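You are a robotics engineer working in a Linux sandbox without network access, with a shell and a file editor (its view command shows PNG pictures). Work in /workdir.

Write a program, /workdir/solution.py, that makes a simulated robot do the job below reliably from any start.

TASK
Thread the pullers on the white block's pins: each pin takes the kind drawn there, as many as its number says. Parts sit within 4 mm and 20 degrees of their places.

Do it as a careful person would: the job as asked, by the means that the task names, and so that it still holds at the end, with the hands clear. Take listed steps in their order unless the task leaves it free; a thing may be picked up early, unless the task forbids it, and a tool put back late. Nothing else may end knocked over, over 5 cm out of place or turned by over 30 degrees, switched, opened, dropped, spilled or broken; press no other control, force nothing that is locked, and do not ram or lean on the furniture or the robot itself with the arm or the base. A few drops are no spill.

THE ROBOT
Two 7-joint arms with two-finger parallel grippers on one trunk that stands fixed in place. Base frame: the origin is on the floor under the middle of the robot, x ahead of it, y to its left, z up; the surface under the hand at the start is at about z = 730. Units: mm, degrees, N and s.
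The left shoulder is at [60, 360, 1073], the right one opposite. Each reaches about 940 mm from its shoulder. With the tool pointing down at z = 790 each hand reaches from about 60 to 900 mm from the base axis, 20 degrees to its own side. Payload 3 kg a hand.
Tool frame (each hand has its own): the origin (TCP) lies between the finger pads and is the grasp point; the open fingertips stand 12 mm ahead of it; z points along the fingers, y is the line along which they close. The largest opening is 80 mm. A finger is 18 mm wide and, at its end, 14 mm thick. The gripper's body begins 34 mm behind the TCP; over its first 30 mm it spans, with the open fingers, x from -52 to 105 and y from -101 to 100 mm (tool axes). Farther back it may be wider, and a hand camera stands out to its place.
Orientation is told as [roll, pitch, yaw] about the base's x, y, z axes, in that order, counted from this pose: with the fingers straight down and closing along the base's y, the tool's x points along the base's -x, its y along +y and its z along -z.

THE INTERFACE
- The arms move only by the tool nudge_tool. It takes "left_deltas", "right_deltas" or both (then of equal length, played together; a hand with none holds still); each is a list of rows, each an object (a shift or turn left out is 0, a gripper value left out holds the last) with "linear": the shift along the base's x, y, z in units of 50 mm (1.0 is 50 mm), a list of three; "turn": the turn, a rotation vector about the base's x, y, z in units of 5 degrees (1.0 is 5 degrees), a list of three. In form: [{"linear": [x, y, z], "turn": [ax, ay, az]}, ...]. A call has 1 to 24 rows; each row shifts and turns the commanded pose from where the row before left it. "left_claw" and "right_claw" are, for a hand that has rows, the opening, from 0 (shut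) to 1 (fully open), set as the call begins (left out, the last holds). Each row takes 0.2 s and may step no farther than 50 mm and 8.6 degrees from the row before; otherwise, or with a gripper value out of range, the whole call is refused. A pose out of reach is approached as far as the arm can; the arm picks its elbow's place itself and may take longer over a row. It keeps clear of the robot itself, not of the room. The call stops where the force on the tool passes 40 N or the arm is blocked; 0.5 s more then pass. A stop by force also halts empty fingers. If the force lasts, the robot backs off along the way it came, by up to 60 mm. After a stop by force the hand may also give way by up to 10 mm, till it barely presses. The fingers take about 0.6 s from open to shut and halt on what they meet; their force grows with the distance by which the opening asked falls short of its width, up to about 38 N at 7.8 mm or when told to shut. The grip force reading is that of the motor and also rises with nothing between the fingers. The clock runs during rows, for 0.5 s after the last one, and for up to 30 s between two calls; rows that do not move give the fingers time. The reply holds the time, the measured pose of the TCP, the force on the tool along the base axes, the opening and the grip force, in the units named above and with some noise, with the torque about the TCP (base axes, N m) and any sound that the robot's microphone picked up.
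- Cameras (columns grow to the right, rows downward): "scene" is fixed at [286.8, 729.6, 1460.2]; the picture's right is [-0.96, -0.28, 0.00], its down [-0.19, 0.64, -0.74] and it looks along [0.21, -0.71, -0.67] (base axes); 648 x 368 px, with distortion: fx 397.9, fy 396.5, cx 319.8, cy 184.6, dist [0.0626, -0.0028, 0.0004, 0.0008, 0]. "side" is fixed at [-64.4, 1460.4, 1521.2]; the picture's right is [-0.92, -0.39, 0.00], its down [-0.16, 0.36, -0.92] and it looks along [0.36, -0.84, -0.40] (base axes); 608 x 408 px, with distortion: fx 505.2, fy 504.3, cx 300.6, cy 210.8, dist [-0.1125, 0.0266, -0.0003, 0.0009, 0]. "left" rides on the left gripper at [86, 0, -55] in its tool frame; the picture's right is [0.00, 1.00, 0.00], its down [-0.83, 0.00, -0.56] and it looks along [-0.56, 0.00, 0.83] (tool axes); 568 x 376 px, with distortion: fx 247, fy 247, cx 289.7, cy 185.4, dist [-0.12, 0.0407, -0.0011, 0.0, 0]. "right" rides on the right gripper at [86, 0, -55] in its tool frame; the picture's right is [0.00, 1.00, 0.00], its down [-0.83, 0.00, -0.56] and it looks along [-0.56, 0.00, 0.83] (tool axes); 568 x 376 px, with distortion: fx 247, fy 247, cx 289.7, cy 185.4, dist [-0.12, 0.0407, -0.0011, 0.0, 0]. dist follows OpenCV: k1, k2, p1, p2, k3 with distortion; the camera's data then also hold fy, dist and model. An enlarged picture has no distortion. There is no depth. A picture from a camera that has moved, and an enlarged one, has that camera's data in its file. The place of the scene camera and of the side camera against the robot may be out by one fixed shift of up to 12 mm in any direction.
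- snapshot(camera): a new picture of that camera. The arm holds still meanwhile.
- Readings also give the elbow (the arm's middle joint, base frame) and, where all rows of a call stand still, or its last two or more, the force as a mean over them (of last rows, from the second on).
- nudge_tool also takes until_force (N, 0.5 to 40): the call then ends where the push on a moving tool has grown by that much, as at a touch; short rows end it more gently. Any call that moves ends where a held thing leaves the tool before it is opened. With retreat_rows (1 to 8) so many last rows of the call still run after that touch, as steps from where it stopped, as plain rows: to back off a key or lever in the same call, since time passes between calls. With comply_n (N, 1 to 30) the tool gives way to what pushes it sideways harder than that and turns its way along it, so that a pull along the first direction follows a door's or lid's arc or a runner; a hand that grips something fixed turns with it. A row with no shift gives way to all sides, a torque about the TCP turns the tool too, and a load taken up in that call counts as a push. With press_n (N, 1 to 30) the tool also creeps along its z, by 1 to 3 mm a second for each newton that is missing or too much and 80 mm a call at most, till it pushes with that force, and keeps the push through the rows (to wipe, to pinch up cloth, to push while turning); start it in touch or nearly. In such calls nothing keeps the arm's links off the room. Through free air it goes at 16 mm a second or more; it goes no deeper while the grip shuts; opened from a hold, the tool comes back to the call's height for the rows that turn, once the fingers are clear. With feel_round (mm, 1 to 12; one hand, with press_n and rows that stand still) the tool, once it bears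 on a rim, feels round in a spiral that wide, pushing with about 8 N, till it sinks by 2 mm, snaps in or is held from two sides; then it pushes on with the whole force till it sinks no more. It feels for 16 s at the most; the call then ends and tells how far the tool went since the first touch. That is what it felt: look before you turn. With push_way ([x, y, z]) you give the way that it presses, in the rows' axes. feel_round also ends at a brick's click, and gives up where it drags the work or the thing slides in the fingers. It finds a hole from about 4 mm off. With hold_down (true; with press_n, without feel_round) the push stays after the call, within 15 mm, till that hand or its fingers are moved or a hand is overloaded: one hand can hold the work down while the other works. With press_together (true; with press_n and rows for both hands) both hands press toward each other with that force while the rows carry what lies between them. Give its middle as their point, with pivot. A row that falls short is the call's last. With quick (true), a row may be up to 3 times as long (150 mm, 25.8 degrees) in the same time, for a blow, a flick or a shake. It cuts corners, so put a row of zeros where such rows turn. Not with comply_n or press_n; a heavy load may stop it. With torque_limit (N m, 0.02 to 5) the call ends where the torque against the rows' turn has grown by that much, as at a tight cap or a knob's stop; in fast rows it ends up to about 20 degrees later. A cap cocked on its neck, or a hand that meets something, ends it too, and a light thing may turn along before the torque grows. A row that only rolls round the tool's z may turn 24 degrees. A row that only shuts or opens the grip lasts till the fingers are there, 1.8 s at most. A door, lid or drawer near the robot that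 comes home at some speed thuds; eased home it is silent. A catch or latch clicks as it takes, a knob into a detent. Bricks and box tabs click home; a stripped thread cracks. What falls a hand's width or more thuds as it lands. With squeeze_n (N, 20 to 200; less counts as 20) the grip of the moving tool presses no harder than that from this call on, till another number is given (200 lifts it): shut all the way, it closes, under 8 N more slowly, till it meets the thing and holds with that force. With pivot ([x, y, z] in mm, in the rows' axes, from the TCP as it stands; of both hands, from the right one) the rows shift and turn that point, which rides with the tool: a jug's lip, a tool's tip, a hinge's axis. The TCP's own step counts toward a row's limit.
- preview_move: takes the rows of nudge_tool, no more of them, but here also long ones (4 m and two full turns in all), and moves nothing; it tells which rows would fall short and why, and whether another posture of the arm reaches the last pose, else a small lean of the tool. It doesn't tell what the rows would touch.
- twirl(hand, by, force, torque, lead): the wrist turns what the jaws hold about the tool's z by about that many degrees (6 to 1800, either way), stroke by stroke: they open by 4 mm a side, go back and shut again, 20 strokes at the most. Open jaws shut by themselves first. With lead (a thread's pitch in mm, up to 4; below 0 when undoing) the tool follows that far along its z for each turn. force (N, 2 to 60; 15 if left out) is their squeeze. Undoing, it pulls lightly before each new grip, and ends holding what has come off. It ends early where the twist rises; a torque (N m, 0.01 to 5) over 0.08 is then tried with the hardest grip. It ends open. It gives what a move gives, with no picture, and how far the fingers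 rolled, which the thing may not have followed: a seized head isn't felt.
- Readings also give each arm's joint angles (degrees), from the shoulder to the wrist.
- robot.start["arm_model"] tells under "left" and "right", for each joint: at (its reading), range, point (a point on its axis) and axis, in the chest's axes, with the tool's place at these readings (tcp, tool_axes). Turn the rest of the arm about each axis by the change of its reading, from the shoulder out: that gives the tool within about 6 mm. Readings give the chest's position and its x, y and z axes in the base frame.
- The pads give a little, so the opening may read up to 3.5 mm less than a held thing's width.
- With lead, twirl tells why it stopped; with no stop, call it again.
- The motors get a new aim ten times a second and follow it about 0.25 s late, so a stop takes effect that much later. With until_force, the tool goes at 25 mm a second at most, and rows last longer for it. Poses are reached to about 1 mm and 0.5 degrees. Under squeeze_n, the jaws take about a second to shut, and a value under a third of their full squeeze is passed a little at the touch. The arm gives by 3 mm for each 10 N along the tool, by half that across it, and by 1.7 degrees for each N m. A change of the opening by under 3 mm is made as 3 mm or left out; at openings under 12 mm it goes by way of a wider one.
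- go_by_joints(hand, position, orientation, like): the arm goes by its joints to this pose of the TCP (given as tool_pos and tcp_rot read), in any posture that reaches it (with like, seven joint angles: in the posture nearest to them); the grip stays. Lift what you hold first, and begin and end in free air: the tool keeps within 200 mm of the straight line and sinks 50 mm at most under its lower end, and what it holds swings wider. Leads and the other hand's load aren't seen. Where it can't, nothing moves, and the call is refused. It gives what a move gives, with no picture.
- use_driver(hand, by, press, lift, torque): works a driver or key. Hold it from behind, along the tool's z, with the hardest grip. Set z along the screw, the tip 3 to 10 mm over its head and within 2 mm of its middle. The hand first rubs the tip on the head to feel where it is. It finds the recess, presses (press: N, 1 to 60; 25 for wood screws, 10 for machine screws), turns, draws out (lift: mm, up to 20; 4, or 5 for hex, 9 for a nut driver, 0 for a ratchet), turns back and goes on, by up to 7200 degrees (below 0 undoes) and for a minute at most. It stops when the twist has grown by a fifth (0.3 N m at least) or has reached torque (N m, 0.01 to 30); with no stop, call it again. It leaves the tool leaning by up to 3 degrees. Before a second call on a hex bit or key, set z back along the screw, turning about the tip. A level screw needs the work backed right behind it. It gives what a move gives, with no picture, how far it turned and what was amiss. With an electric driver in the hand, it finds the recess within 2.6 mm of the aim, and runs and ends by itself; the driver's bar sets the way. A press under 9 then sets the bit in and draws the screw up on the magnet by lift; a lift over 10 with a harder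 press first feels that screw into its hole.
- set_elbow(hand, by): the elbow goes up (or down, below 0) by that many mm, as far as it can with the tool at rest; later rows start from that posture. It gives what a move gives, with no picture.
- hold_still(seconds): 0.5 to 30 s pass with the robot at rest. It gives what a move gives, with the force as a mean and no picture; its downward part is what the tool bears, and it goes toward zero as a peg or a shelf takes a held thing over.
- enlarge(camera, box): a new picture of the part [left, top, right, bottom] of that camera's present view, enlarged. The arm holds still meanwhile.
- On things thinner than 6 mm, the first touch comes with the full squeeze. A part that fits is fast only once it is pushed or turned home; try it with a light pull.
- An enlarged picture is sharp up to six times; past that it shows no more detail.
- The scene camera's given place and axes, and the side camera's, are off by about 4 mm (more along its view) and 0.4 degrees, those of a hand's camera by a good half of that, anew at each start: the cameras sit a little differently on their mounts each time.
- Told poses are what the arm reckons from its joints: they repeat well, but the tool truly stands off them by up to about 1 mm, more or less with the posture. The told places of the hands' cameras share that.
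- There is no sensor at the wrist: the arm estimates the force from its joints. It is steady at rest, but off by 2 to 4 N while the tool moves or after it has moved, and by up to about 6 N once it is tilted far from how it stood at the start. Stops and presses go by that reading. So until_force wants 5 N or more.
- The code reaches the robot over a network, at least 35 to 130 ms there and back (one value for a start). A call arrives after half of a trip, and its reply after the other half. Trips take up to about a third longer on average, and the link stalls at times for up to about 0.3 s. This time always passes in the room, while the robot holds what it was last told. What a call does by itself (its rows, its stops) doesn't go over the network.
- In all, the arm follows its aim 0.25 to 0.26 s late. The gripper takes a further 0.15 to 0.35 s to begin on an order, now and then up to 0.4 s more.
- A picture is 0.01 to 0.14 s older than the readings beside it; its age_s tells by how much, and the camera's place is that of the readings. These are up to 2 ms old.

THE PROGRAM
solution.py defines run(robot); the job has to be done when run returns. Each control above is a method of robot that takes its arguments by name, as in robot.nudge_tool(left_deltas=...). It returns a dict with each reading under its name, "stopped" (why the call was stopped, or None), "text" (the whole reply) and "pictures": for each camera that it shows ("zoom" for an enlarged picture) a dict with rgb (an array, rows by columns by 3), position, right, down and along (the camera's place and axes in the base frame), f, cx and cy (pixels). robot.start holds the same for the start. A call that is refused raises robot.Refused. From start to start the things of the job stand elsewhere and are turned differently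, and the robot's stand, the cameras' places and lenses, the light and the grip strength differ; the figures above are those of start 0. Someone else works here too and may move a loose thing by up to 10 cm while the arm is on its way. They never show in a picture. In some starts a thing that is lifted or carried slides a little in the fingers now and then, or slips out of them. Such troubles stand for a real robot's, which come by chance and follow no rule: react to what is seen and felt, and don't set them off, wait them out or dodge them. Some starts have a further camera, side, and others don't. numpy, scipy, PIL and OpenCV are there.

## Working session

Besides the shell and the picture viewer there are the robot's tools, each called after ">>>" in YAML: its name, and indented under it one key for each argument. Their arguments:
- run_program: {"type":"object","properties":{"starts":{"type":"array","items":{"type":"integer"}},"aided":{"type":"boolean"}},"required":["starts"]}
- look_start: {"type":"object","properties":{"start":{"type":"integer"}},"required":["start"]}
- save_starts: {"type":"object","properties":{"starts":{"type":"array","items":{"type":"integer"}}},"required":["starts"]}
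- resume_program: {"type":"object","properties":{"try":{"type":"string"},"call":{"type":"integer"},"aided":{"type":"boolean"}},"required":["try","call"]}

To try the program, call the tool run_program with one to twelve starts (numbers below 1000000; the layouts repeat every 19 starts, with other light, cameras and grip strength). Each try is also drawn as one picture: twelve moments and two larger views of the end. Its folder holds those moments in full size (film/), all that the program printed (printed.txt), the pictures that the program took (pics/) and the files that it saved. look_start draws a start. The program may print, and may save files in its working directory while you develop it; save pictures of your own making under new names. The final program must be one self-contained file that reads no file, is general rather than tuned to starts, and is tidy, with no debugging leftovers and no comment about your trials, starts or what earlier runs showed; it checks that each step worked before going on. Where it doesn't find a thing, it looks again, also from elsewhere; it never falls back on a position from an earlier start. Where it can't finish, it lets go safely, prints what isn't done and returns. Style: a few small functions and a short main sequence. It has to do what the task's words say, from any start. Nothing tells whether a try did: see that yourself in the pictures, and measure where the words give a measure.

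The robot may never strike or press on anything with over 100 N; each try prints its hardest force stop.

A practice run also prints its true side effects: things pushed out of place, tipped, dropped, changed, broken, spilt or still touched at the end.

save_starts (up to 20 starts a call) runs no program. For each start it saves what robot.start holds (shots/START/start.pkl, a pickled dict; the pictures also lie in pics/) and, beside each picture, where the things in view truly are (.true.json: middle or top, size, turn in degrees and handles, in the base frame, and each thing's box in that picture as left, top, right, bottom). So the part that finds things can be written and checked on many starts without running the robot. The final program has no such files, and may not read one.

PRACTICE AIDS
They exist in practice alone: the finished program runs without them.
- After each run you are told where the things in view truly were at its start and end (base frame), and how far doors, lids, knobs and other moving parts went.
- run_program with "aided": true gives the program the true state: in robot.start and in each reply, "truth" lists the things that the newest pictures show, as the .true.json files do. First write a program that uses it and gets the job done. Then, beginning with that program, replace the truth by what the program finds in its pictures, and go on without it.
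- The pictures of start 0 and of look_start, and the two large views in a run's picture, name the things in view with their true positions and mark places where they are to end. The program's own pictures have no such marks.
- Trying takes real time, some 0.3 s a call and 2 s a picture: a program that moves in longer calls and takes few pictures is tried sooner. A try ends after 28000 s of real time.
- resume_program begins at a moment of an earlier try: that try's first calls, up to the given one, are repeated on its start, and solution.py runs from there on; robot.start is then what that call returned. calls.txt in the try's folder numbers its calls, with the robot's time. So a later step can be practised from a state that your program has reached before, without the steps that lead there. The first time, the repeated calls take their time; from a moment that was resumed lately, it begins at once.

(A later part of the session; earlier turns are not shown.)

View /workdir/v/a.png

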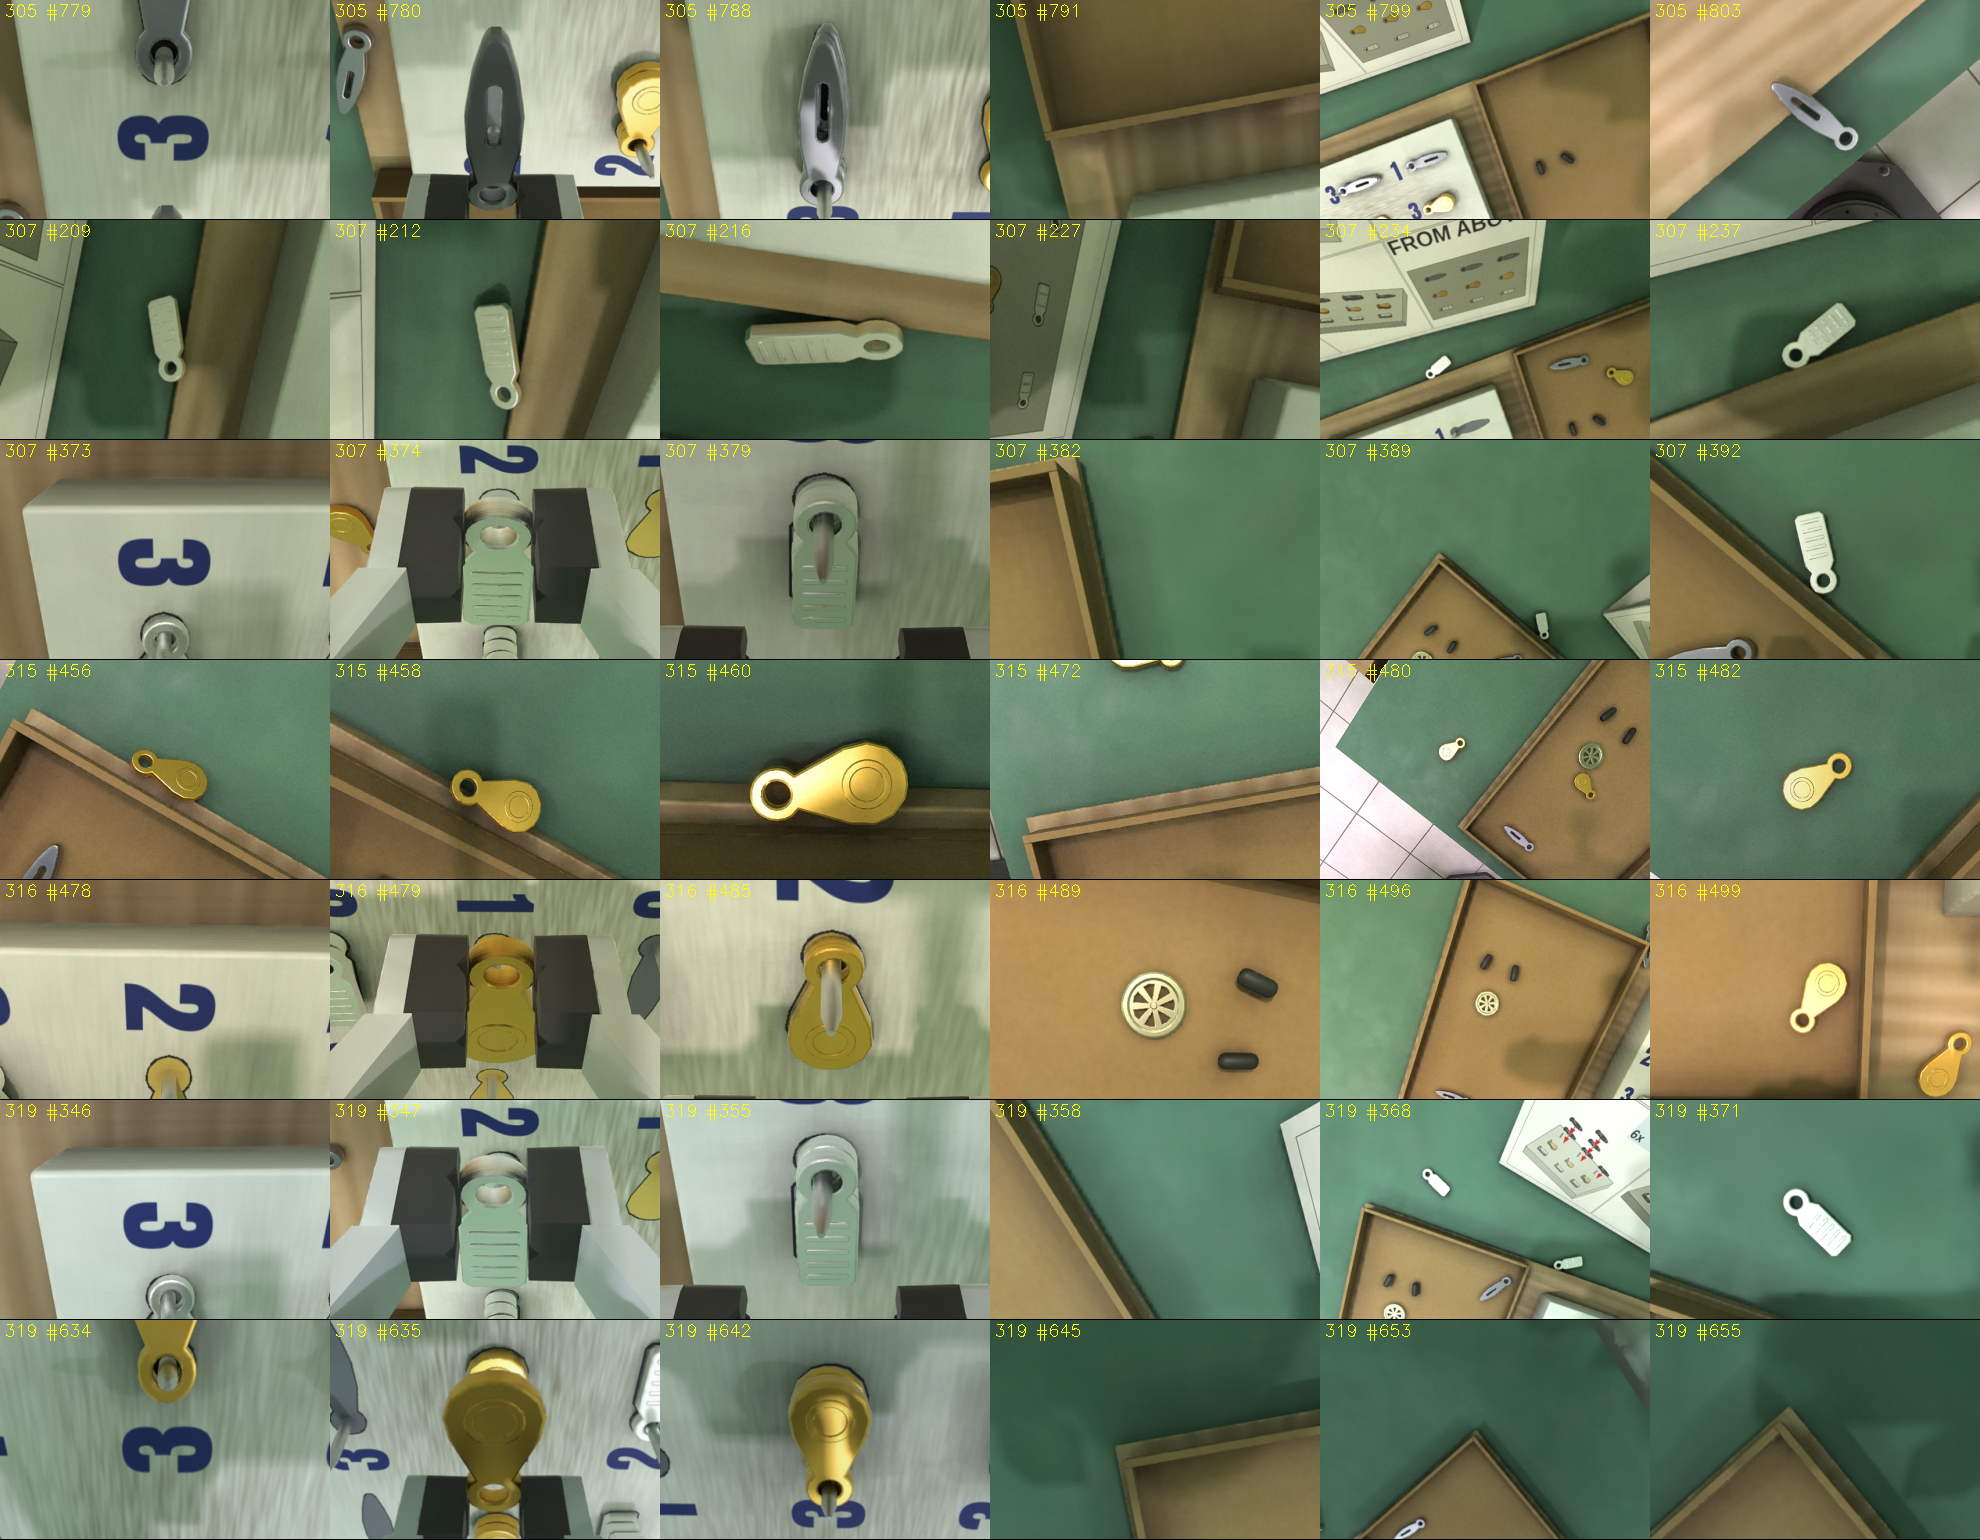

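View /workdir/v/b.png

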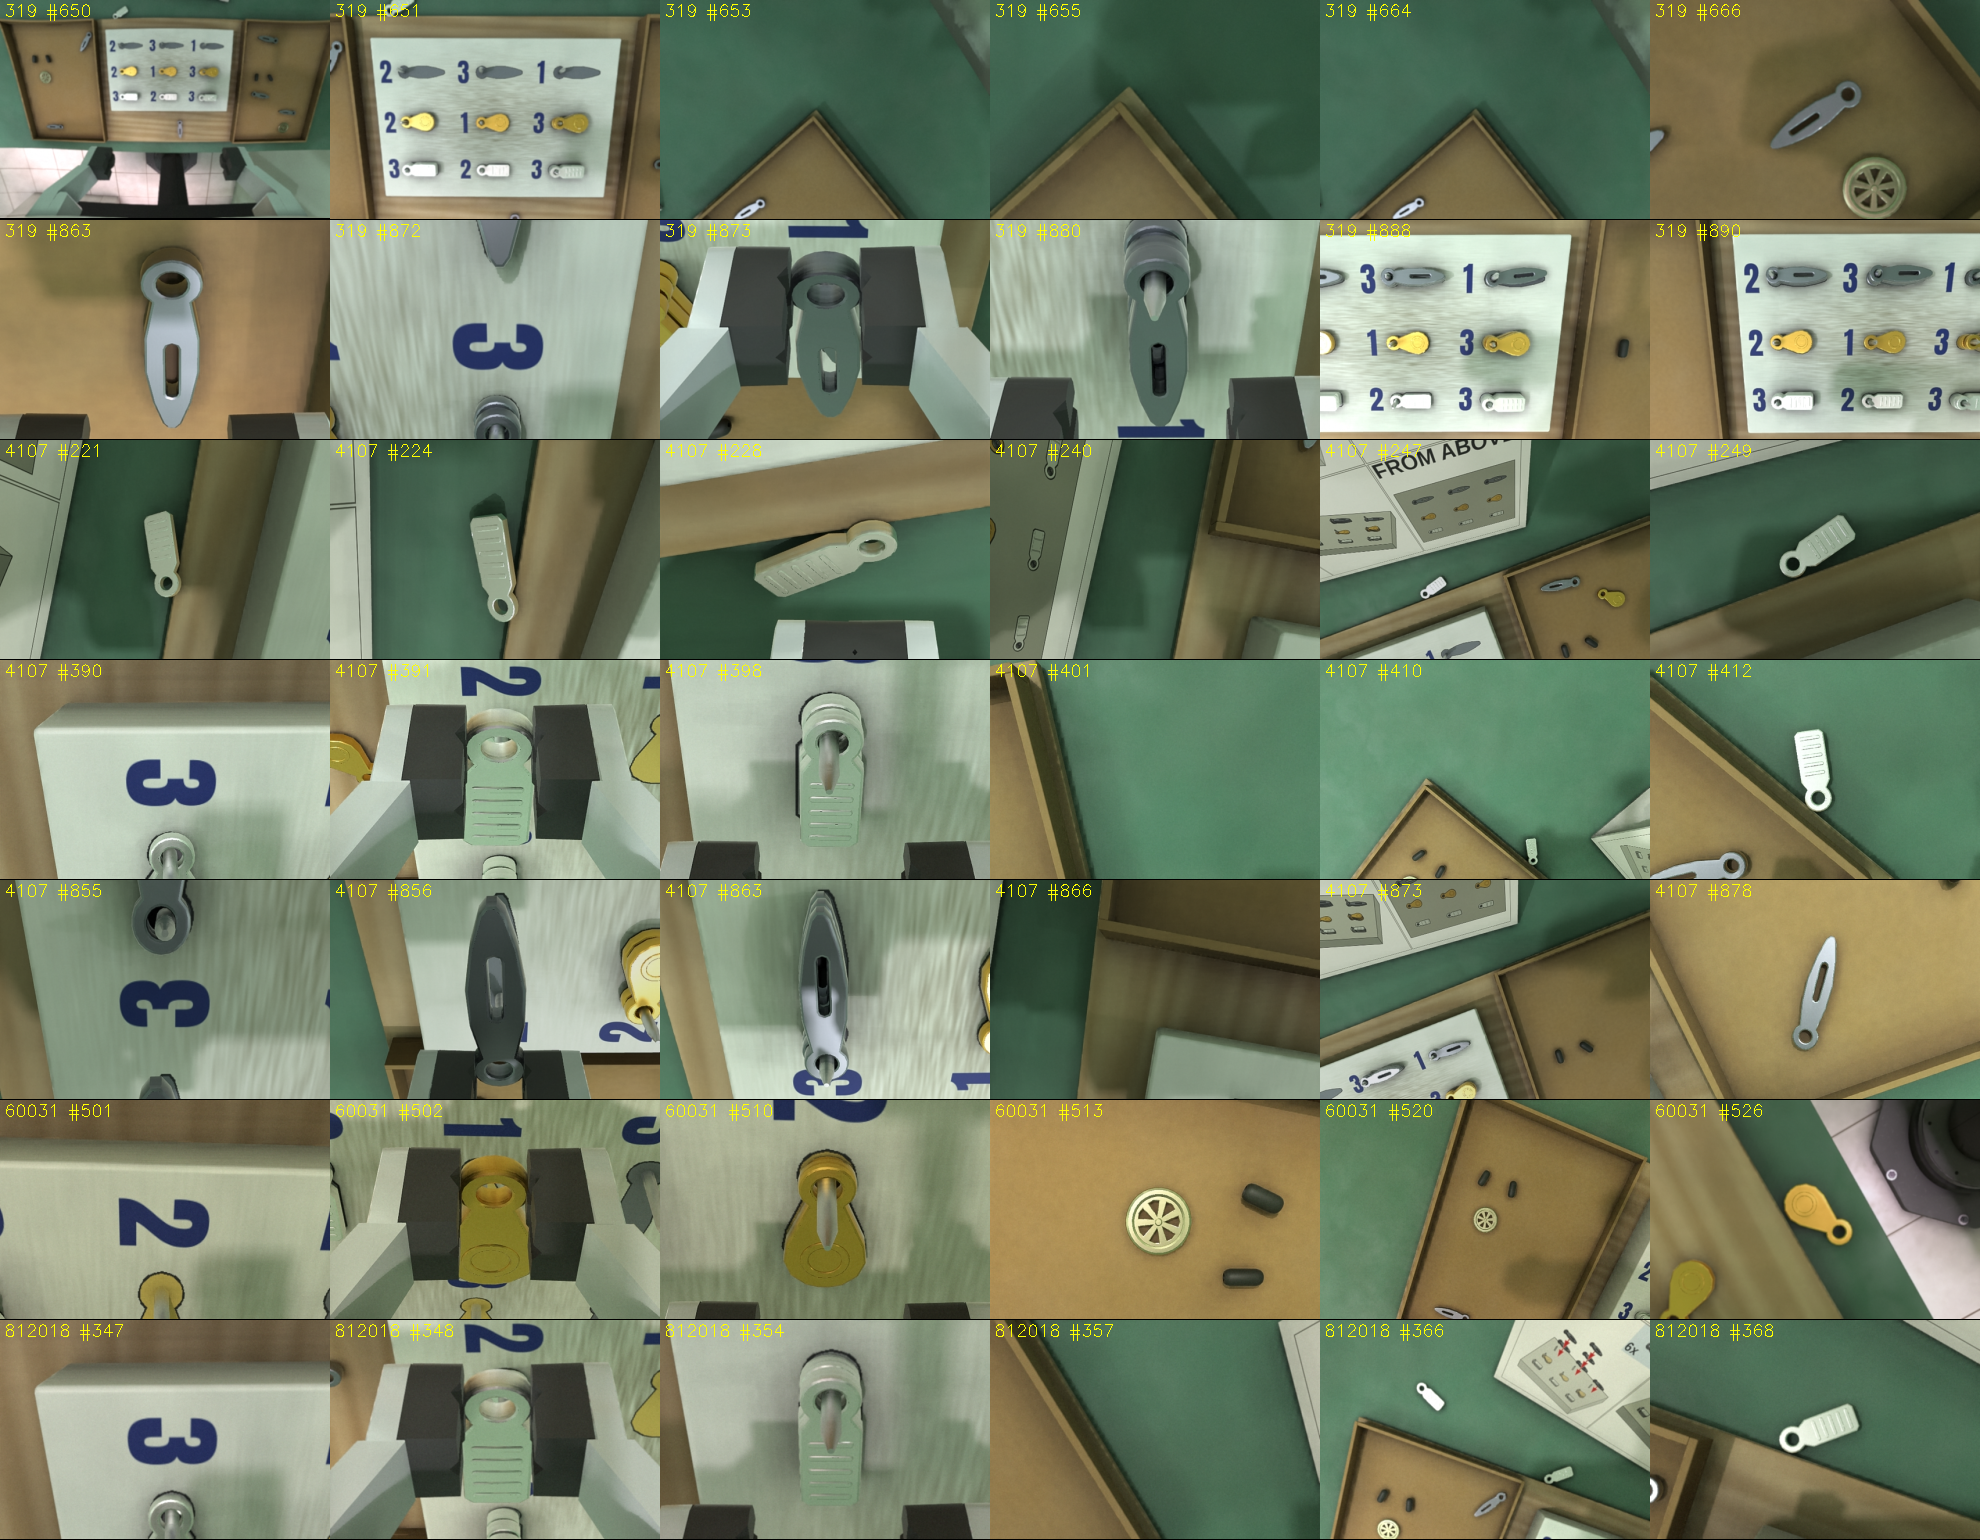

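>>> run_program:
  starts: [19000,38001,57002,76004,95005,114006,133007,152009,171012,190014,209016,228017]
  aided: false

```text
start 19000: the program ran to its end; ended at 1241 s after 815 calls; force stops 1, the hardest at 40 N; side effects: none; picture: runs/023_start19000/film.png
truly, at the start (base frame, mm): ribbed bag puller middle [796.0, 181.0, 732.0], turned 72.0 degrees; ribbed bag puller middle [587.0, 251.0, 745.0], turned -58.0 degrees; ribbed bag puller middle [742.0, -475.0, 745.0], turned -176.0 degrees; ribbed bag puller middle [473.0, 362.0, 732.0], turned 2.0 degrees; ribbed bag puller middle [425.0, -321.0, 732.0], turned -80.0 degrees; ribbed bag puller middle [767.0, -110.0, 741.0], turned 85.0 degrees; ribbed bag puller middle [749.0, 150.0, 745.0], turned -66.0 degrees; ribbed bag puller middle [681.0, -400.0, 745.0], turned -88.0 degrees; teardrop bag puller middle [498.0, -20.0, 741.0], turned -149.0 degrees; teardrop bag puller middle [505.0, -337.0, 745.0], turned -125.0 degrees; teardrop bag puller middle [673.0, -458.0, 745.0], turned -77.0 degrees; teardrop bag puller middle [715.0, 365.0, 738.0], turned 73.0 degrees; teardrop bag puller middle [488.0, 44.0, 741.0], turned -161.0 degrees; teardrop bag puller middle [629.0, 300.0, 745.0], turned -6.0 degrees; long bag puller middle [727.0, -329.0, 745.0], turned 82.0 degrees; long bag puller middle [532.0, -421.0, 745.0], turned 84.0 degrees
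truly, at the end (base frame, mm): ribbed bag puller middle [583.0, 18.0, 791.0], turned -89.0 degrees; ribbed bag puller middle [582.0, -74.0, 786.0], turned -90.0 degrees; ribbed bag puller middle [583.0, -165.0, 786.0], turned -90.0 degrees; ribbed bag puller middle [582.0, -73.0, 791.0], turned -90.0 degrees; ribbed bag puller middle [583.0, -165.0, 796.0], turned -90.0 degrees; ribbed bag puller middle [583.0, 18.0, 786.0], turned -89.0 degrees; ribbed bag puller middle [583.0, 20.0, 796.0], turned -89.0 degrees; ribbed bag puller middle [583.0, -165.0, 791.0], turned -90.0 degrees; teardrop bag puller middle [640.0, -164.0, 786.0], turned -91.0 degrees; teardrop bag puller middle [640.0, -164.0, 791.0], turned -89.0 degrees; teardrop bag puller middle [641.0, -164.0, 796.0], turned -90.0 degrees; teardrop bag puller middle [640.0, 19.0, 791.0], turned -91.0 degrees; teardrop bag puller middle [641.0, -73.0, 786.0], turned -90.0 degrees; teardrop bag puller middle [640.0, 19.0, 786.0], turned -90.0 degrees; long bag puller middle [699.0, -80.0, 786.0], turned -91.0 degrees; long bag puller middle [699.0, -172.0, 786.0], turned -90.0 degrees

start 38001: the program ran to its end; ended at 1424 s after 950 calls; force stops 2, the hardest at 40 N; side effects: none; picture: runs/023_start38001/film.png
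truly, at the start (base frame, mm): ribbed bag puller middle [811.0, 184.0, 732.0], turned 56.0 degrees; ribbed bag puller middle [385.0, -58.0, 741.0], turned -44.0 degrees; ribbed bag puller middle [537.0, -497.0, 745.0], turned 91.0 degrees; ribbed bag puller middle [455.0, 130.0, 745.0], turned 128.0 degrees; ribbed bag puller middle [432.0, -362.0, 745.0], turned 144.0 degrees; ribbed bag puller middle [664.0, -294.0, 741.0], turned 175.0 degrees; ribbed bag puller middle [737.0, 178.0, 732.0], turned -162.0 degrees; ribbed bag puller middle [663.0, -200.0, 741.0], turned 110.0 degrees; teardrop bag puller middle [374.0, 78.0, 745.0], turned 4.0 degrees; teardrop bag puller middle [367.0, -514.0, 745.0], turned 161.0 degrees; teardrop bag puller middle [708.0, -376.0, 732.0], turned 150.0 degrees; teardrop bag puller middle [527.0, 167.0, 745.0], turned 131.0 degrees; teardrop bag puller middle [455.0, 312.0, 732.0], turned 1.0 degrees; teardrop bag puller middle [396.0, -177.0, 741.0], turned -110.0 degrees; long bag puller middle [627.0, -379.0, 745.0], turned 82.0 degrees; long bag puller middle [432.0, -471.0, 745.0], turned 84.0 degrees
truly, at the end (base frame, mm): ribbed bag puller middle [481.0, -30.0, 791.0], turned -90.0 degrees; ribbed bag puller middle [481.0, -122.0, 791.0], turned -90.0 degrees; ribbed bag puller middle [482.0, -214.0, 786.0], turned -90.0 degrees; ribbed bag puller middle [481.0, -30.0, 786.0], turned -89.0 degrees; ribbed bag puller middle [483.0, -214.0, 791.0], turned -90.0 degrees; ribbed bag puller middle [483.0, -214.0, 796.0], turned -90.0 degrees; ribbed bag puller middle [481.0, -30.0, 796.0], turned -90.0 degrees; ribbed bag puller middle [482.0, -122.0, 786.0], turned -89.0 degrees; teardrop bag puller middle [540.0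, -31.0, 791.0], turned -92.0 degrees; teardrop bag puller middle [541.0, -122.0, 786.0], turned -89.0 degrees; teardrop bag puller middle [540.0, -213.0, 796.0], turned -90.0 degrees; teardrop bag puller middle [541.0, -214.0, 786.0], turned -89.0 degrees; teardrop bag puller middle [539.0, -31.0, 786.0], turned -91.0 degrees; teardrop bag puller middle [541.0, -215.0, 791.0], turned -89.0 degrees; long bag puller middle [598.0, -129.0, 786.0], turned -90.0 degrees; long bag puller middle [597.0, -220.0, 786.0], turned -91.0 degrees

start 57002: the program ran to its end; ended at 1214 s after 782 calls; force stops 2, the hardest at 40 N; side effects: none; picture: runs/023_start57002/film.png
truly, at the start (base frame, mm): ribbed bag puller middle [872.0, 244.0, 732.0], turned 147.0 degrees; ribbed bag puller middle [450.0, 8.0, 741.0], turned -72.0 degrees; ribbed bag puller middle [466.0, -412.0, 745.0], turned -33.0 degrees; ribbed bag puller middle [539.0, 364.0, 745.0], turned -138.0 degrees; ribbed bag puller middle [596.0, -402.0, 745.0], turned 93.0 degrees; ribbed bag puller middle [741.0, -385.0, 745.0], turned 169.0 degrees; ribbed bag puller middle [782.0, 123.0, 739.0], turned 18.0 degrees; ribbed bag puller middle [685.0, -316.0, 745.0], turned 91.0 degrees; teardrop bag puller middle [426.0, -89.0, 736.0], turned -77.0 degrees; teardrop bag puller middle [462.0, -143.0, 741.0], turned 11.0 degrees; teardrop bag puller middle [678.0, -371.0, 745.0], turned -97.0 degrees; teardrop bag puller middle [535.0, 217.0, 745.0], turned 95.0 degrees; teardrop bag puller middle [649.0, 416.0, 737.0], turned -69.0 degrees; teardrop bag puller middle [494.0, 74.0, 741.0], turned -32.0 degrees; long bag puller middle [727.0, -279.0, 745.0], turned 82.0 degrees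; long bag puller middle [532.0, -371.0, 745.0], turned 84.0 degrees
truly, at the end (base frame, mm): ribbed bag puller middle [583.0, 69.0, 796.0], turned -88.0 degrees; ribbed bag puller middle [583.0, 68.0, 786.0], turned -89.0 degrees; ribbed bag puller middle [583.0, -114.0, 791.0], turned -91.0 degrees; ribbed bag puller middle [582.0, -24.0, 791.0], turned -90.0 degrees; ribbed bag puller middle [583.0, -114.0, 786.0], turned -89.0 degrees; ribbed bag puller middle [582.0, -23.0, 786.0], turned -90.0 degrees; ribbed bag puller middle [583.0, 70.0, 791.0], turned -89.0 degrees; ribbed bag puller middle [582.0, -115.0, 796.0], turned -94.0 degrees; teardrop bag puller middle [641.0, -114.0, 791.0], turned -90.0 degrees; teardrop bag puller middle [641.0, -114.0, 786.0], turned -91.0 degrees; teardrop bag puller middle [641.0, -115.0, 796.0], turned -91.0 degrees; teardrop bag puller middle [641.0, 70.0, 791.0], turned -91.0 degrees; teardrop bag puller middle [641.0, 69.0, 786.0], turned -90.0 degrees; teardrop bag puller middle [641.0, -23.0, 786.0], turned -90.0 degrees; long bag puller middle [699.0, -29.0, 791.0], turned -91.0 degrees; long bag puller middle [699.0, -120.0, 786.0], turned -91.0 degrees

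start 76004: the program ran to its end; ended at 1175 s after 790 calls; force stops 0; side effects: none; picture: runs/023_start76004/film.png
truly, at the start (base frame, mm): ribbed bag puller middle [861.0, 332.0, 732.0], turned 74.0 degrees; ribbed bag puller middle [428.0, 107.0, 738.0], turned -41.0 degrees; ribbed bag puller middle [629.0, -271.0, 745.0], turned -98.0 degrees; ribbed bag puller middle [521.0, 419.0, 745.0], turned 59.0 degrees; ribbed bag puller middle [575.0, -295.0, 745.0], turned -43.0 degrees; ribbed bag puller middle [788.0, -235.0, 737.0], turned -49.0 degrees; ribbed bag puller middle [730.0, 405.0, 745.0], turned 145.0 degrees; ribbed bag puller middle [796.0, -304.0, 732.0], turned 15.0 degrees; teardrop bag puller middle [648.0, 306.0, 745.0], turned -177.0 degrees; teardrop bag puller middle [485.0, -79.0, 741.0], turned -15.0 degrees; teardrop bag puller middle [698.0, -307.0, 745.0], turned -148.0 degrees; teardrop bag puller middle [424.0, 174.0, 737.0], turned -47.0 degrees; teardrop bag puller middle [503.0, 115.0, 741.0], turned 142.0 degrees; teardrop bag puller middle [579.0, 324.0, 745.0], turned -73.0 degrees; long bag puller middle [727.0, -179.0, 745.0], turned 82.0 degrees; long bag puller middle [532.0, -271.0, 745.0], turned 84.0 degrees
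truly, at the end (base frame, mm): ribbed bag puller middle [581.0, 169.0, 786.0], turned -90.0 degrees; ribbed bag puller middle [583.0, 169.0, 791.0], turned -89.0 degrees; ribbed bag puller middle [582.0, -14.0, 791.0], turned -90.0 degrees; ribbed bag puller middle [582.0, 77.0, 791.0], turned -89.0 degrees; ribbed bag puller middle [581.0, -14.0, 786.0], turned -91.0 degrees; ribbed bag puller middle [582.0, 77.0, 786.0], turned -91.0 degrees; ribbed bag puller middle [582.0, 169.0, 796.0], turned -89.0 degrees; ribbed bag puller middle [581.0, -14.0, 796.0], turned -91.0 degrees; teardrop bag puller middle [640.0, 169.0, 791.0], turned -91.0 degrees; teardrop bag puller middle [640.0, -14.0, 791.0], turned -89.0 degrees; teardrop bag puller middle [640.0, -14.0, 796.0], turned -89.0 degrees; teardrop bag puller middle [640.0, 77.0, 786.0], turned -89.0 degrees; teardrop bag puller middle [641.0, -15.0, 786.0], turned -89.0 degrees; teardrop bag puller middle [640.0, 169.0, 786.0], turned -90.0 degrees; long bag puller middle [697.0, 71.0, 786.0], turned -90.0 degrees; long bag puller middle [698.0, -20.0, 786.0], turned -91.0 degrees

start 95005: the program ran to its end; ended at 1033 s after 708 calls; force stops 0; side effects: none; picture: runs/023_start95005/film.png
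truly, at the start (base frame, mm): ribbed bag puller middle [648.0, 228.0, 745.0], turned 69.0 degrees; ribbed bag puller middle [601.0, 141.0, 741.0], turned -1.0 degrees; ribbed bag puller middle [671.0, -461.0, 732.0], turned -5.0 degrees; ribbed bag puller middle [509.0, 277.0, 745.0], turned -164.0 degrees; ribbed bag puller middle [557.0, -387.0, 745.0], turned -84.0 degrees; ribbed bag puller middle [741.0, -324.0, 737.0], turned 11.0 degrees; ribbed bag puller middle [691.0, 309.0, 745.0], turned -137.0 degrees; ribbed bag puller middle [734.0, -149.0, 738.0], turned -1.0 degrees; teardrop bag puller middle [426.0, 258.0, 745.0], turned -128.0 degrees; teardrop bag puller middle [429.0, -286.0, 745.0], turned -115.0 degrees; teardrop bag puller middle [628.0, -371.0, 745.0], turned -97.0 degrees; teardrop bag puller middle [409.0, -6.0, 741.0], turned -131.0 degrees; teardrop bag puller middle [527.0, 222.0, 745.0], turned -49.0 degrees; teardrop bag puller middle [394.0, 66.0, 741.0], turned -83.0 degrees; long bag puller middle [677.0, -279.0, 745.0], turned 82.0 degrees; long bag puller middle [482.0, -371.0, 745.0], turned 84.0 degrees
truly, at the end (base frame, mm): ribbed bag puller middle [533.0, 69.0, 786.0], turned -90.0 degrees; ribbed bag puller middle [533.0, 69.0, 791.0], turned -90.0 degrees; ribbed bag puller middle [532.0, -115.0, 796.0], turned -90.0 degrees; ribbed bag puller middle [533.0, 69.0, 796.0], turned -90.0 degrees; ribbed bag puller middle [532.0, -115.0, 786.0], turned -90.0 degrees; ribbed bag puller middle [532.0, -116.0, 791.0], turned -90.0 degrees; ribbed bag puller middle [533.0, -23.0, 791.0], turned -90.0 degrees; ribbed bag puller middle [532.0, -22.0, 786.0], turned -90.0 degrees; teardrop bag puller middle [590.0, 69.0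, 786.0], turned -90.0 degrees; teardrop bag puller middle [591.0, -114.0, 791.0], turned -89.0 degrees; teardrop bag puller middle [591.0, -114.0, 796.0], turned -90.0 degrees; teardrop bag puller middle [590.0, -114.0, 786.0], turned -90.0 degrees; teardrop bag puller middle [590.0, 70.0, 791.0], turned -90.0 degrees; teardrop bag puller middle [590.0, -23.0, 786.0], turned -90.0 degrees; long bag puller middle [648.0, -31.0, 786.0], turned -89.0 degrees; long bag puller middle [649.0, -122.0, 786.0], turned -90.0 degrees

start 114006: the program ran to its end; ended at 1212 s after 807 calls; force stops 0; side effects: none; picture: runs/023_start114006/film.png
truly, at the start (base frame, mm): ribbed bag puller middle [733.0, 346.0, 738.0], turned 67.0 degrees; ribbed bag puller middle [450.0, 107.0, 741.0], turned 136.0 degrees; ribbed bag puller middle [439.0, -364.0, 745.0], turned -47.0 degrees; ribbed bag puller middle [437.0, 194.0, 741.0], turned 17.0 degrees; ribbed bag puller middle [532.0, -357.0, 745.0], turned 64.0 degrees; ribbed bag puller middle [736.0, -170.0, 732.0], turned 104.0 degrees; ribbed bag puller middle [671.0, 328.0, 745.0], turned -65.0 degrees; ribbed bag puller middle [628.0, -229.0, 745.0], turned -87.0 degrees; teardrop bag puller middle [515.0, 300.0, 745.0], turned -177.0 degrees; teardrop bag puller middle [380.0, -244.0, 738.0], turned 98.0 degrees; teardrop bag puller middle [626.0, -300.0, 745.0], turned -33.0 degrees; teardrop bag puller middle [511.0, 232.0, 745.0], turned 67.0 degrees; teardrop bag puller middle [606.0, 465.0, 738.0], turned 72.0 degrees; teardrop bag puller middle [585.0, 290.0, 745.0], turned 9.0 degrees; long bag puller middle [677.0, -229.0, 745.0], turned 82.0 degrees; long bag puller middle [482.0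, -321.0, 745.0], turned 84.0 degrees
truly, at the end (base frame, mm): ribbed bag puller middle [533.0, 118.0, 796.0], turned -89.0 degrees; ribbed bag puller middle [531.0, 27.0, 791.0], turned -90.0 degrees; ribbed bag puller middle [532.0, -64.0, 791.0], turned -90.0 degrees; ribbed bag puller middle [533.0, 119.0, 786.0], turned -88.0 degrees; ribbed bag puller middle [532.0, -65.0, 786.0], turned -89.0 degrees; ribbed bag puller middle [531.0, 27.0, 786.0], turned -90.0 degrees; ribbed bag puller middle [533.0, 119.0, 791.0], turned -90.0 degrees; ribbed bag puller middle [531.0, -65.0, 796.0], turned -90.0 degrees; teardrop bag puller middle [590.0, 120.0, 791.0], turned -92.0 degrees; teardrop bag puller middle [592.0, -64.0, 791.0], turned -87.0 degrees; teardrop bag puller middle [592.0, -63.0, 796.0], turned -86.0 degrees; teardrop bag puller middle [590.0, -65.0, 786.0], turned -89.0 degrees; teardrop bag puller middle [590.0, 119.0, 786.0], turned -91.0 degrees; teardrop bag puller middle [590.0, 28.0, 786.0], turned -90.0 degrees; long bag puller middle [647.0, 20.0, 786.0], turned -90.0 degrees; long bag puller middle [648.0, -72.0, 786.0], turned -90.0 degrees

start 133007: the program ran to its end; ended at 1253 s after 823 calls; force stops 2, the hardest at 40 N; side effects: none; picture: runs/023_start133007/film.png
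truly, at the start (base frame, mm): ribbed bag puller middle [629.0, 118.0, 745.0], turned -142.0 degrees; ribbed bag puller middle [433.0, -20.0, 741.0], turned -84.0 degrees; ribbed bag puller middle [653.0, -563.0, 738.0], turned -65.0 degrees; ribbed bag puller middle [484.0, 277.0, 745.0], turned -167.0 degrees; ribbed bag puller middle [451.0, -286.0, 741.0], turned -97.0 degrees; ribbed bag puller middle [607.0, -503.0, 745.0], turned 55.0 degrees; ribbed bag puller middle [671.0, 183.0, 745.0], turned 135.0 degrees; ribbed bag puller middle [628.0, -379.0, 745.0], turned -87.0 degrees; teardrop bag puller middle [467.0, -152.0, 741.0], turned -101.0 degrees; teardrop bag puller middle [422.0, -89.0, 741.0], turned 47.0 degrees; teardrop bag puller middle [754.0, -420.0, 732.0], turned -88.0 degrees; teardrop bag puller middle [570.0, 79.0, 745.0], turned 15.0 degrees; teardrop bag puller middle [586.0, 315.0, 737.0], turned -62.0 degrees; teardrop bag puller middle [402.0, -175.0, 741.0], turned -135.0 degrees; long bag puller middle [677.0, -379.0, 745.0], turned 82.0 degrees; long bag puller middle [482.0, -471.0, 745.0], turned 84.0 degrees
truly, at the end (base frame, mm): ribbed bag puller middle [532.0, -31.0, 786.0], turned -90.0 degrees; ribbed bag puller middle [532.0, -30.0, 791.0], turned -90.0 degrees; ribbed bag puller middle [532.0, -214.0, 791.0], turned -90.0 degrees; ribbed bag puller middle [532.0, -123.0, 791.0], turned -90.0 degrees; ribbed bag puller middle [532.0, -123.0, 786.0], turned -90.0 degrees; ribbed bag puller middle [532.0, -214.0, 786.0], turned -90.0 degrees; ribbed bag puller middle [532.0, -31.0, 796.0], turned -90.0 degrees; ribbed bag puller middle [532.0, -215.0, 796.0], turned -90.0 degrees; teardrop bag puller middle [590.0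, -214.0, 796.0], turned -91.0 degrees; teardrop bag puller middle [591.0, -213.0, 786.0], turned -90.0 degrees; teardrop bag puller middle [591.0, -122.0, 786.0], turned -90.0 degrees; teardrop bag puller middle [590.0, -29.0, 791.0], turned -90.0 degrees; teardrop bag puller middle [591.0, -29.0, 786.0], turned -90.0 degrees; teardrop bag puller middle [590.0, -214.0, 791.0], turned -91.0 degrees; long bag puller middle [648.0, -128.0, 786.0], turned -90.0 degrees; long bag puller middle [648.0, -220.0, 786.0], turned -90.0 degrees

start 152009: the program ran to its end; ended at 1206 s after 809 calls; force stops 0; side effects: none; picture: runs/023_start152009/film.png
truly, at the start (base frame, mm): ribbed bag puller middle [791.0, 96.0, 745.0], turned 153.0 degrees; ribbed bag puller middle [523.0, 156.0, 745.0], turned 116.0 degrees; ribbed bag puller middle [524.0, -443.0, 745.0], turned -132.0 degrees; ribbed bag puller middle [554.0, 312.0, 738.0], turned 139.0 degrees; ribbed bag puller middle [519.0, -385.0, 745.0], turned 116.0 degrees; ribbed bag puller middle [729.0, -462.0, 745.0], turned -53.0 degrees; ribbed bag puller middle [789.0, 150.0, 745.0], turned -157.0 degrees; ribbed bag puller middle [840.0, -335.0, 732.0], turned -120.0 degrees; teardrop bag puller middle [502.0, -57.0, 741.0], turned -121.0 degrees; teardrop bag puller middle [584.0, -400.0, 745.0], turned 84.0 degrees; teardrop bag puller middle [849.0, -456.0, 732.0], turned -15.0 degrees; teardrop bag puller middle [472.0, 261.0, 732.0], turned -78.0 degrees; teardrop bag puller middle [475.0, -140.0, 738.0], turned 39.0 degrees; teardrop bag puller middle [515.0, 18.0, 741.0], turned 164.0 degrees; long bag puller middle [777.0, -379.0, 745.0], turned 82.0 degrees; long bag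 puller middle [582.0, -471.0, 745.0], turned 84.0 degrees
truly, at the end (base frame, mm): ribbed bag puller middle [633.0, -30.0, 786.0], turned -89.0 degrees; ribbed bag puller middle [632.0, -121.0, 791.0], turned -90.0 degrees; ribbed bag puller middle [631.0, -214.0, 791.0], turned -90.0 degrees; ribbed bag puller middle [633.0, -31.0, 796.0], turned -90.0 degrees; ribbed bag puller middle [632.0, -214.0, 796.0], turned -90.0 degrees; ribbed bag puller middle [633.0, -214.0, 786.0], turned -90.0 degrees; ribbed bag puller middle [633.0, -31.0, 791.0], turned -90.0 degrees; ribbed bag puller middle [632.0, -121.0, 786.0], turned -91.0 degrees; teardrop bag puller middle [691.0, -213.0, 791.0], turned -90.0 degrees; teardrop bag puller middle [691.0, -213.0, 796.0], turned -90.0 degrees; teardrop bag puller middle [690.0, -122.0, 786.0], turned -89.0 degrees; teardrop bag puller middle [690.0, -30.0, 786.0], turned -91.0 degrees; teardrop bag puller middle [690.0, -30.0, 791.0], turned -90.0 degrees; teardrop bag puller middle [690.0, -213.0, 786.0], turned -89.0 degrees; long bag puller middle [747.0, -128.0, 786.0], turned -91.0 degrees; long bag puller middle [748.0, -220.0, 786.0], turned -90.0 degrees

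start 171012: the program ran to its end; ended at 1201 s after 817 calls; force stops 3, the hardest at 40 N; side effects: none; picture: runs/023_start171012/film.png
truly, at the start (base frame, mm): ribbed bag puller middle [770.0, -22.0, 741.0], turned -63.0 degrees; ribbed bag puller middle [580.0, 298.0, 745.0], turned -70.0 degrees; ribbed bag puller middle [535.0, -242.0, 745.0], turned -146.0 degrees; ribbed bag puller middle [581.0, 176.0, 745.0], turned 158.0 degrees; ribbed bag puller middle [635.0, -423.0, 745.0], turned 19.0 degrees; ribbed bag puller middle [804.0, -265.0, 732.0], turned 93.0 degrees; ribbed bag puller middle [842.0, 227.0, 732.0], turned -106.0 degrees; ribbed bag puller middle [658.0, -333.0, 745.0], turned 169.0 degrees; teardrop bag puller middle [430.0, 50.0, 739.0], turned -176.0 degrees; teardrop bag puller middle [506.0, -83.0, 741.0], turned -112.0 degrees; teardrop bag puller middle [730.0, -359.0, 745.0], turned 23.0 degrees; teardrop bag puller middle [503.0, 185.0, 745.0], turned -34.0 degrees; teardrop bag puller middle [611.0, 350.0, 745.0], turned -174.0 degrees; teardrop bag puller middle [467.0, 110.0, 741.0], turned 153.0 degrees; long bag puller middle [727.0, -279.0, 745.0], turned 82.0 degrees; long bag puller middle [532.0, -371.0, 745.0], turned 84.0 degrees
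truly, at the end (base frame, mm): ribbed bag puller middle [581.0, -22.0, 791.0], turned -90.0 degrees; ribbed bag puller middle [582.0, 70.0, 796.0], turned -90.0 degrees; ribbed bag puller middle [581.0, -22.0, 786.0], turned -90.0 degrees; ribbed bag puller middle [582.0, 70.0, 786.0], turned -89.0 degrees; ribbed bag puller middle [582.0, -114.0, 786.0], turned -90.0 degrees; ribbed bag puller middle [582.0, -113.0, 796.0], turned -90.0 degrees; ribbed bag puller middle [582.0, 69.0, 791.0], turned -90.0 degrees; ribbed bag puller middle [582.0, -114.0, 791.0], turned -90.0 degrees; teardrop bag puller middle [640.0, -23.0, 786.0], turned -90.0 degrees; teardrop bag puller middle [641.0, -113.0, 791.0], turned -90.0 degrees; teardrop bag puller middle [641.0, -113.0, 796.0], turned -90.0 degrees; teardrop bag puller middle [640.0, 70.0, 791.0], turned -91.0 degrees; teardrop bag puller middle [640.0, 70.0, 786.0], turned -91.0 degrees; teardrop bag puller middle [640.0, -113.0, 786.0], turned -90.0 degrees; long bag puller middle [698.0, -28.0, 786.0], turned -90.0 degrees; long bag puller middle [698.0, -120.0, 786.0], turned -90.0 degrees

start 190014: the program ran to its end; ended at 1192 s after 825 calls; force stops 0; side effects: none; picture: runs/023_start190014/film.png
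truly, at the start (base frame, mm): ribbed bag puller middle [658.0, 132.0, 745.0], turned -90.0 degrees; ribbed bag puller middle [630.0, 266.0, 745.0], turned -161.0 degrees; ribbed bag puller middle [591.0, -523.0, 745.0], turned -157.0 degrees; ribbed bag puller middle [581.0, 309.0, 732.0], turned -178.0 degrees; ribbed bag puller middle [492.0, -284.0, 741.0], turned 178.0 degrees; ribbed bag puller middle [782.0, -500.0, 732.0], turned -90.0 degrees; ribbed bag puller middle [680.0, 72.0, 745.0], turned 170.0 degrees; ribbed bag puller middle [673.0, -337.0, 745.0], turned 108.0 degrees; teardrop bag puller middle [485.0, 154.0, 745.0], turned -73.0 degrees; teardrop bag puller middle [471.0, -372.0, 745.0], turned -175.0 degrees; teardrop bag puller middle [787.0, -414.0, 732.0], turned 101.0 degrees; teardrop bag puller middle [494.0, -92.0, 741.0], turned -166.0 degrees; teardrop bag puller middle [528.0, 101.0, 745.0], turned 88.0 degrees; teardrop bag puller middle [608.0, 116.0, 745.0], turned 130.0 degrees; long bag puller middle [727.0, -379.0, 745.0], turned 82.0 degrees; long bag puller middle [532.0, -471.0, 745.0], turned 84.0 degrees
truly, at the end (base frame, mm): ribbed bag puller middle [583.0, -30.0, 786.0], turned -89.0 degrees; ribbed bag puller middle [582.0, -30.0, 796.0], turned -90.0 degrees; ribbed bag puller middle [581.0, -215.0, 786.0], turned -91.0 degrees; ribbed bag puller middle [583.0, -124.0, 791.0], turned -89.0 degrees; ribbed bag puller middle [582.0, -124.0, 786.0], turned -90.0 degrees; ribbed bag puller middle [582.0, -215.0, 791.0], turned -91.0 degrees; ribbed bag puller middle [582.0, -32.0, 791.0], turned -90.0 degrees; ribbed bag puller middle [582.0, -216.0, 796.0], turned -91.0 degrees; teardrop bag puller middle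 [640.0, -30.0, 786.0], turned -90.0 degrees; teardrop bag puller middle [640.0, -215.0, 796.0], turned -90.0 degrees; teardrop bag puller middle [640.0, -123.0, 786.0], turned -89.0 degrees; teardrop bag puller middle [640.0, -215.0, 791.0], turned -90.0 degrees; teardrop bag puller middle [640.0, -31.0, 791.0], turned -90.0 degrees; teardrop bag puller middle [640.0, -215.0, 786.0], turned -89.0 degrees; long bag puller middle [698.0, -130.0, 786.0], turned -90.0 degrees; long bag puller middle [698.0, -222.0, 786.0], turned -90.0 degrees

start 209016: the program ran to its end; ended at 1125 s after 738 calls; force stops 0; side effects: none; picture: runs/023_start209016/film.png
truly, at the start (base frame, mm): ribbed bag puller middle [758.0, 159.0, 732.0], turned 9.0 degrees; ribbed bag puller middle [401.0, 41.0, 741.0], turned -158.0 degrees; ribbed bag puller middle [606.0, -463.0, 745.0], turned -118.0 degrees; ribbed bag puller middle [562.0, 164.0, 745.0], turned -154.0 degrees; ribbed bag puller middle [415.0, -93.0, 741.0], turned 129.0 degrees; ribbed bag puller middle [704.0, -412.0, 745.0], turned 86.0 degrees; ribbed bag puller middle [682.0, 227.0, 745.0], turned -77.0 degrees; ribbed bag puller middle [628.0, -329.0, 745.0], turned -87.0 degrees; teardrop bag puller middle [438.0, -164.0, 741.0], turned -88.0 degrees; teardrop bag puller middle [423.0, -335.0, 745.0], turned 107.0 degrees; teardrop bag puller middle [653.0, -398.0, 745.0], turned 109.0 degrees; teardrop bag puller middle [476.0, 207.0, 745.0], turned 111.0 degrees; teardrop bag puller middle [709.0, 365.0, 737.0], turned -121.0 degrees; teardrop bag puller middle [467.0, 131.0, 745.0], turned 74.0 degrees; long bag puller middle [677.0, -329.0, 745.0], turned 82.0 degrees; long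 bag puller middle [482.0, -421.0, 745.0], turned 84.0 degrees
truly, at the end (base frame, mm): ribbed bag puller middle [533.0, 20.0, 791.0], turned -90.0 degrees; ribbed bag puller middle [532.0, 20.0, 786.0], turned -89.0 degrees; ribbed bag puller middle [531.0, -164.0, 786.0], turned -89.0 degrees; ribbed bag puller middle [532.0, 20.0, 796.0], turned -91.0 degrees; ribbed bag puller middle [531.0, -72.0, 786.0], turned -89.0 degrees; ribbed bag puller middle [531.0, -164.0, 791.0], turned -89.0 degrees; ribbed bag puller middle [531.0, -73.0, 791.0], turned -90.0 degrees; ribbed bag puller middle [531.0, -165.0, 796.0], turned -90.0 degrees; teardrop bag puller middle [590.0, -164.0, 791.0], turned -89.0 degrees; teardrop bag puller middle [590.0, -163.0, 786.0], turned -90.0 degrees; teardrop bag puller middle [590.0, -163.0, 796.0], turned -90.0 degrees; teardrop bag puller middle [590.0, 21.0, 791.0], turned -90.0 degrees; teardrop bag puller middle [590.0, 20.0, 786.0], turned -91.0 degrees; teardrop bag puller middle [590.0, -72.0, 786.0], turned -90.0 degrees; long bag puller middle [648.0, -79.0, 786.0], turned -90.0 degrees; long bag puller middle [649.0, -171.0, 786.0], turned -89.0 degrees

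start 228017: the program ran to its end; ended at 1275 s after 859 calls; force stops 7, the hardest at 40 N; side effects: none; picture: runs/023_start228017/film.png
truly, at the start (base frame, mm): ribbed bag puller middle [687.0, 284.0, 745.0], turned -71.0 degrees; ribbed bag puller middle [483.0, 467.0, 732.0], turned -150.0 degrees; ribbed bag puller middle [461.0, -23.0, 741.0], turned 113.0 degrees; ribbed bag puller middle [672.0, 457.0, 737.0], turned -180.0 degrees; ribbed bag puller middle [536.0, -414.0, 738.0], turned -72.0 degrees; ribbed bag puller middle [695.0, -359.0, 745.0], turned 89.0 degrees; ribbed bag puller middle [814.0, 264.0, 732.0], turned 109.0 degrees; ribbed bag puller middle [735.0, -122.0, 732.0], turned 106.0 degrees; teardrop bag puller middle [452.0, 182.0, 741.0], turned -87.0 degrees; teardrop bag puller middle [376.0, 26.0, 732.0], turned 85.0 degrees; teardrop bag puller middle [624.0, -210.0, 745.0], turned -53.0 degrees; teardrop bag puller middle [562.0, 414.0, 745.0], turned 80.0 degrees; teardrop bag puller middle [412.0, 125.0, 741.0], turned -2.0 degrees; teardrop bag puller middle [546.0, 228.0, 745.0], turned -160.0 degrees; long bag puller middle [677.0, -229.0, 745.0], turned 82.0 degrees; long bag puller middle [482.0, -321.0, 745.0], turned 84.0 degrees
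truly, at the end (base frame, mm): ribbed bag puller middle [532.0, 121.0, 791.0], turned -90.0 degrees; ribbed bag puller middle [533.0, 27.0, 791.0], turned -90.0 degrees; ribbed bag puller middle [532.0, 29.0, 786.0], turned -90.0 degrees; ribbed bag puller middle [532.0, 120.0, 796.0], turned -90.0 degrees; ribbed bag puller middle [532.0, -64.0, 791.0], turned -91.0 degrees; ribbed bag puller middle [533.0, -64.0, 786.0], turned -91.0 degrees; ribbed bag puller middle [532.0, 120.0, 786.0], turned -90.0 degrees; ribbed bag puller middle [532.0, -63.0, 796.0], turned -90.0 degrees; teardrop bag puller middle [590.0, 27.0, 786.0], turned -89.0 degrees; teardrop bag puller middle [591.0, -64.0, 791.0], turned -92.0 degrees; teardrop bag puller middle [590.0, -64.0, 796.0], turned -92.0 degrees; teardrop bag puller middle [590.0, 120.0, 786.0], turned -90.0 degrees; teardrop bag puller middle [590.0, -64.0, 786.0], turned -92.0 degrees; teardrop bag puller middle [590.0, 119.0, 791.0], turned -90.0 degrees; long bag puller middle [648.0, 22.0, 791.0], turned -90.0 degrees; long bag puller middle [649.0, -71.0, 786.0], turned -90.0 degrees
```

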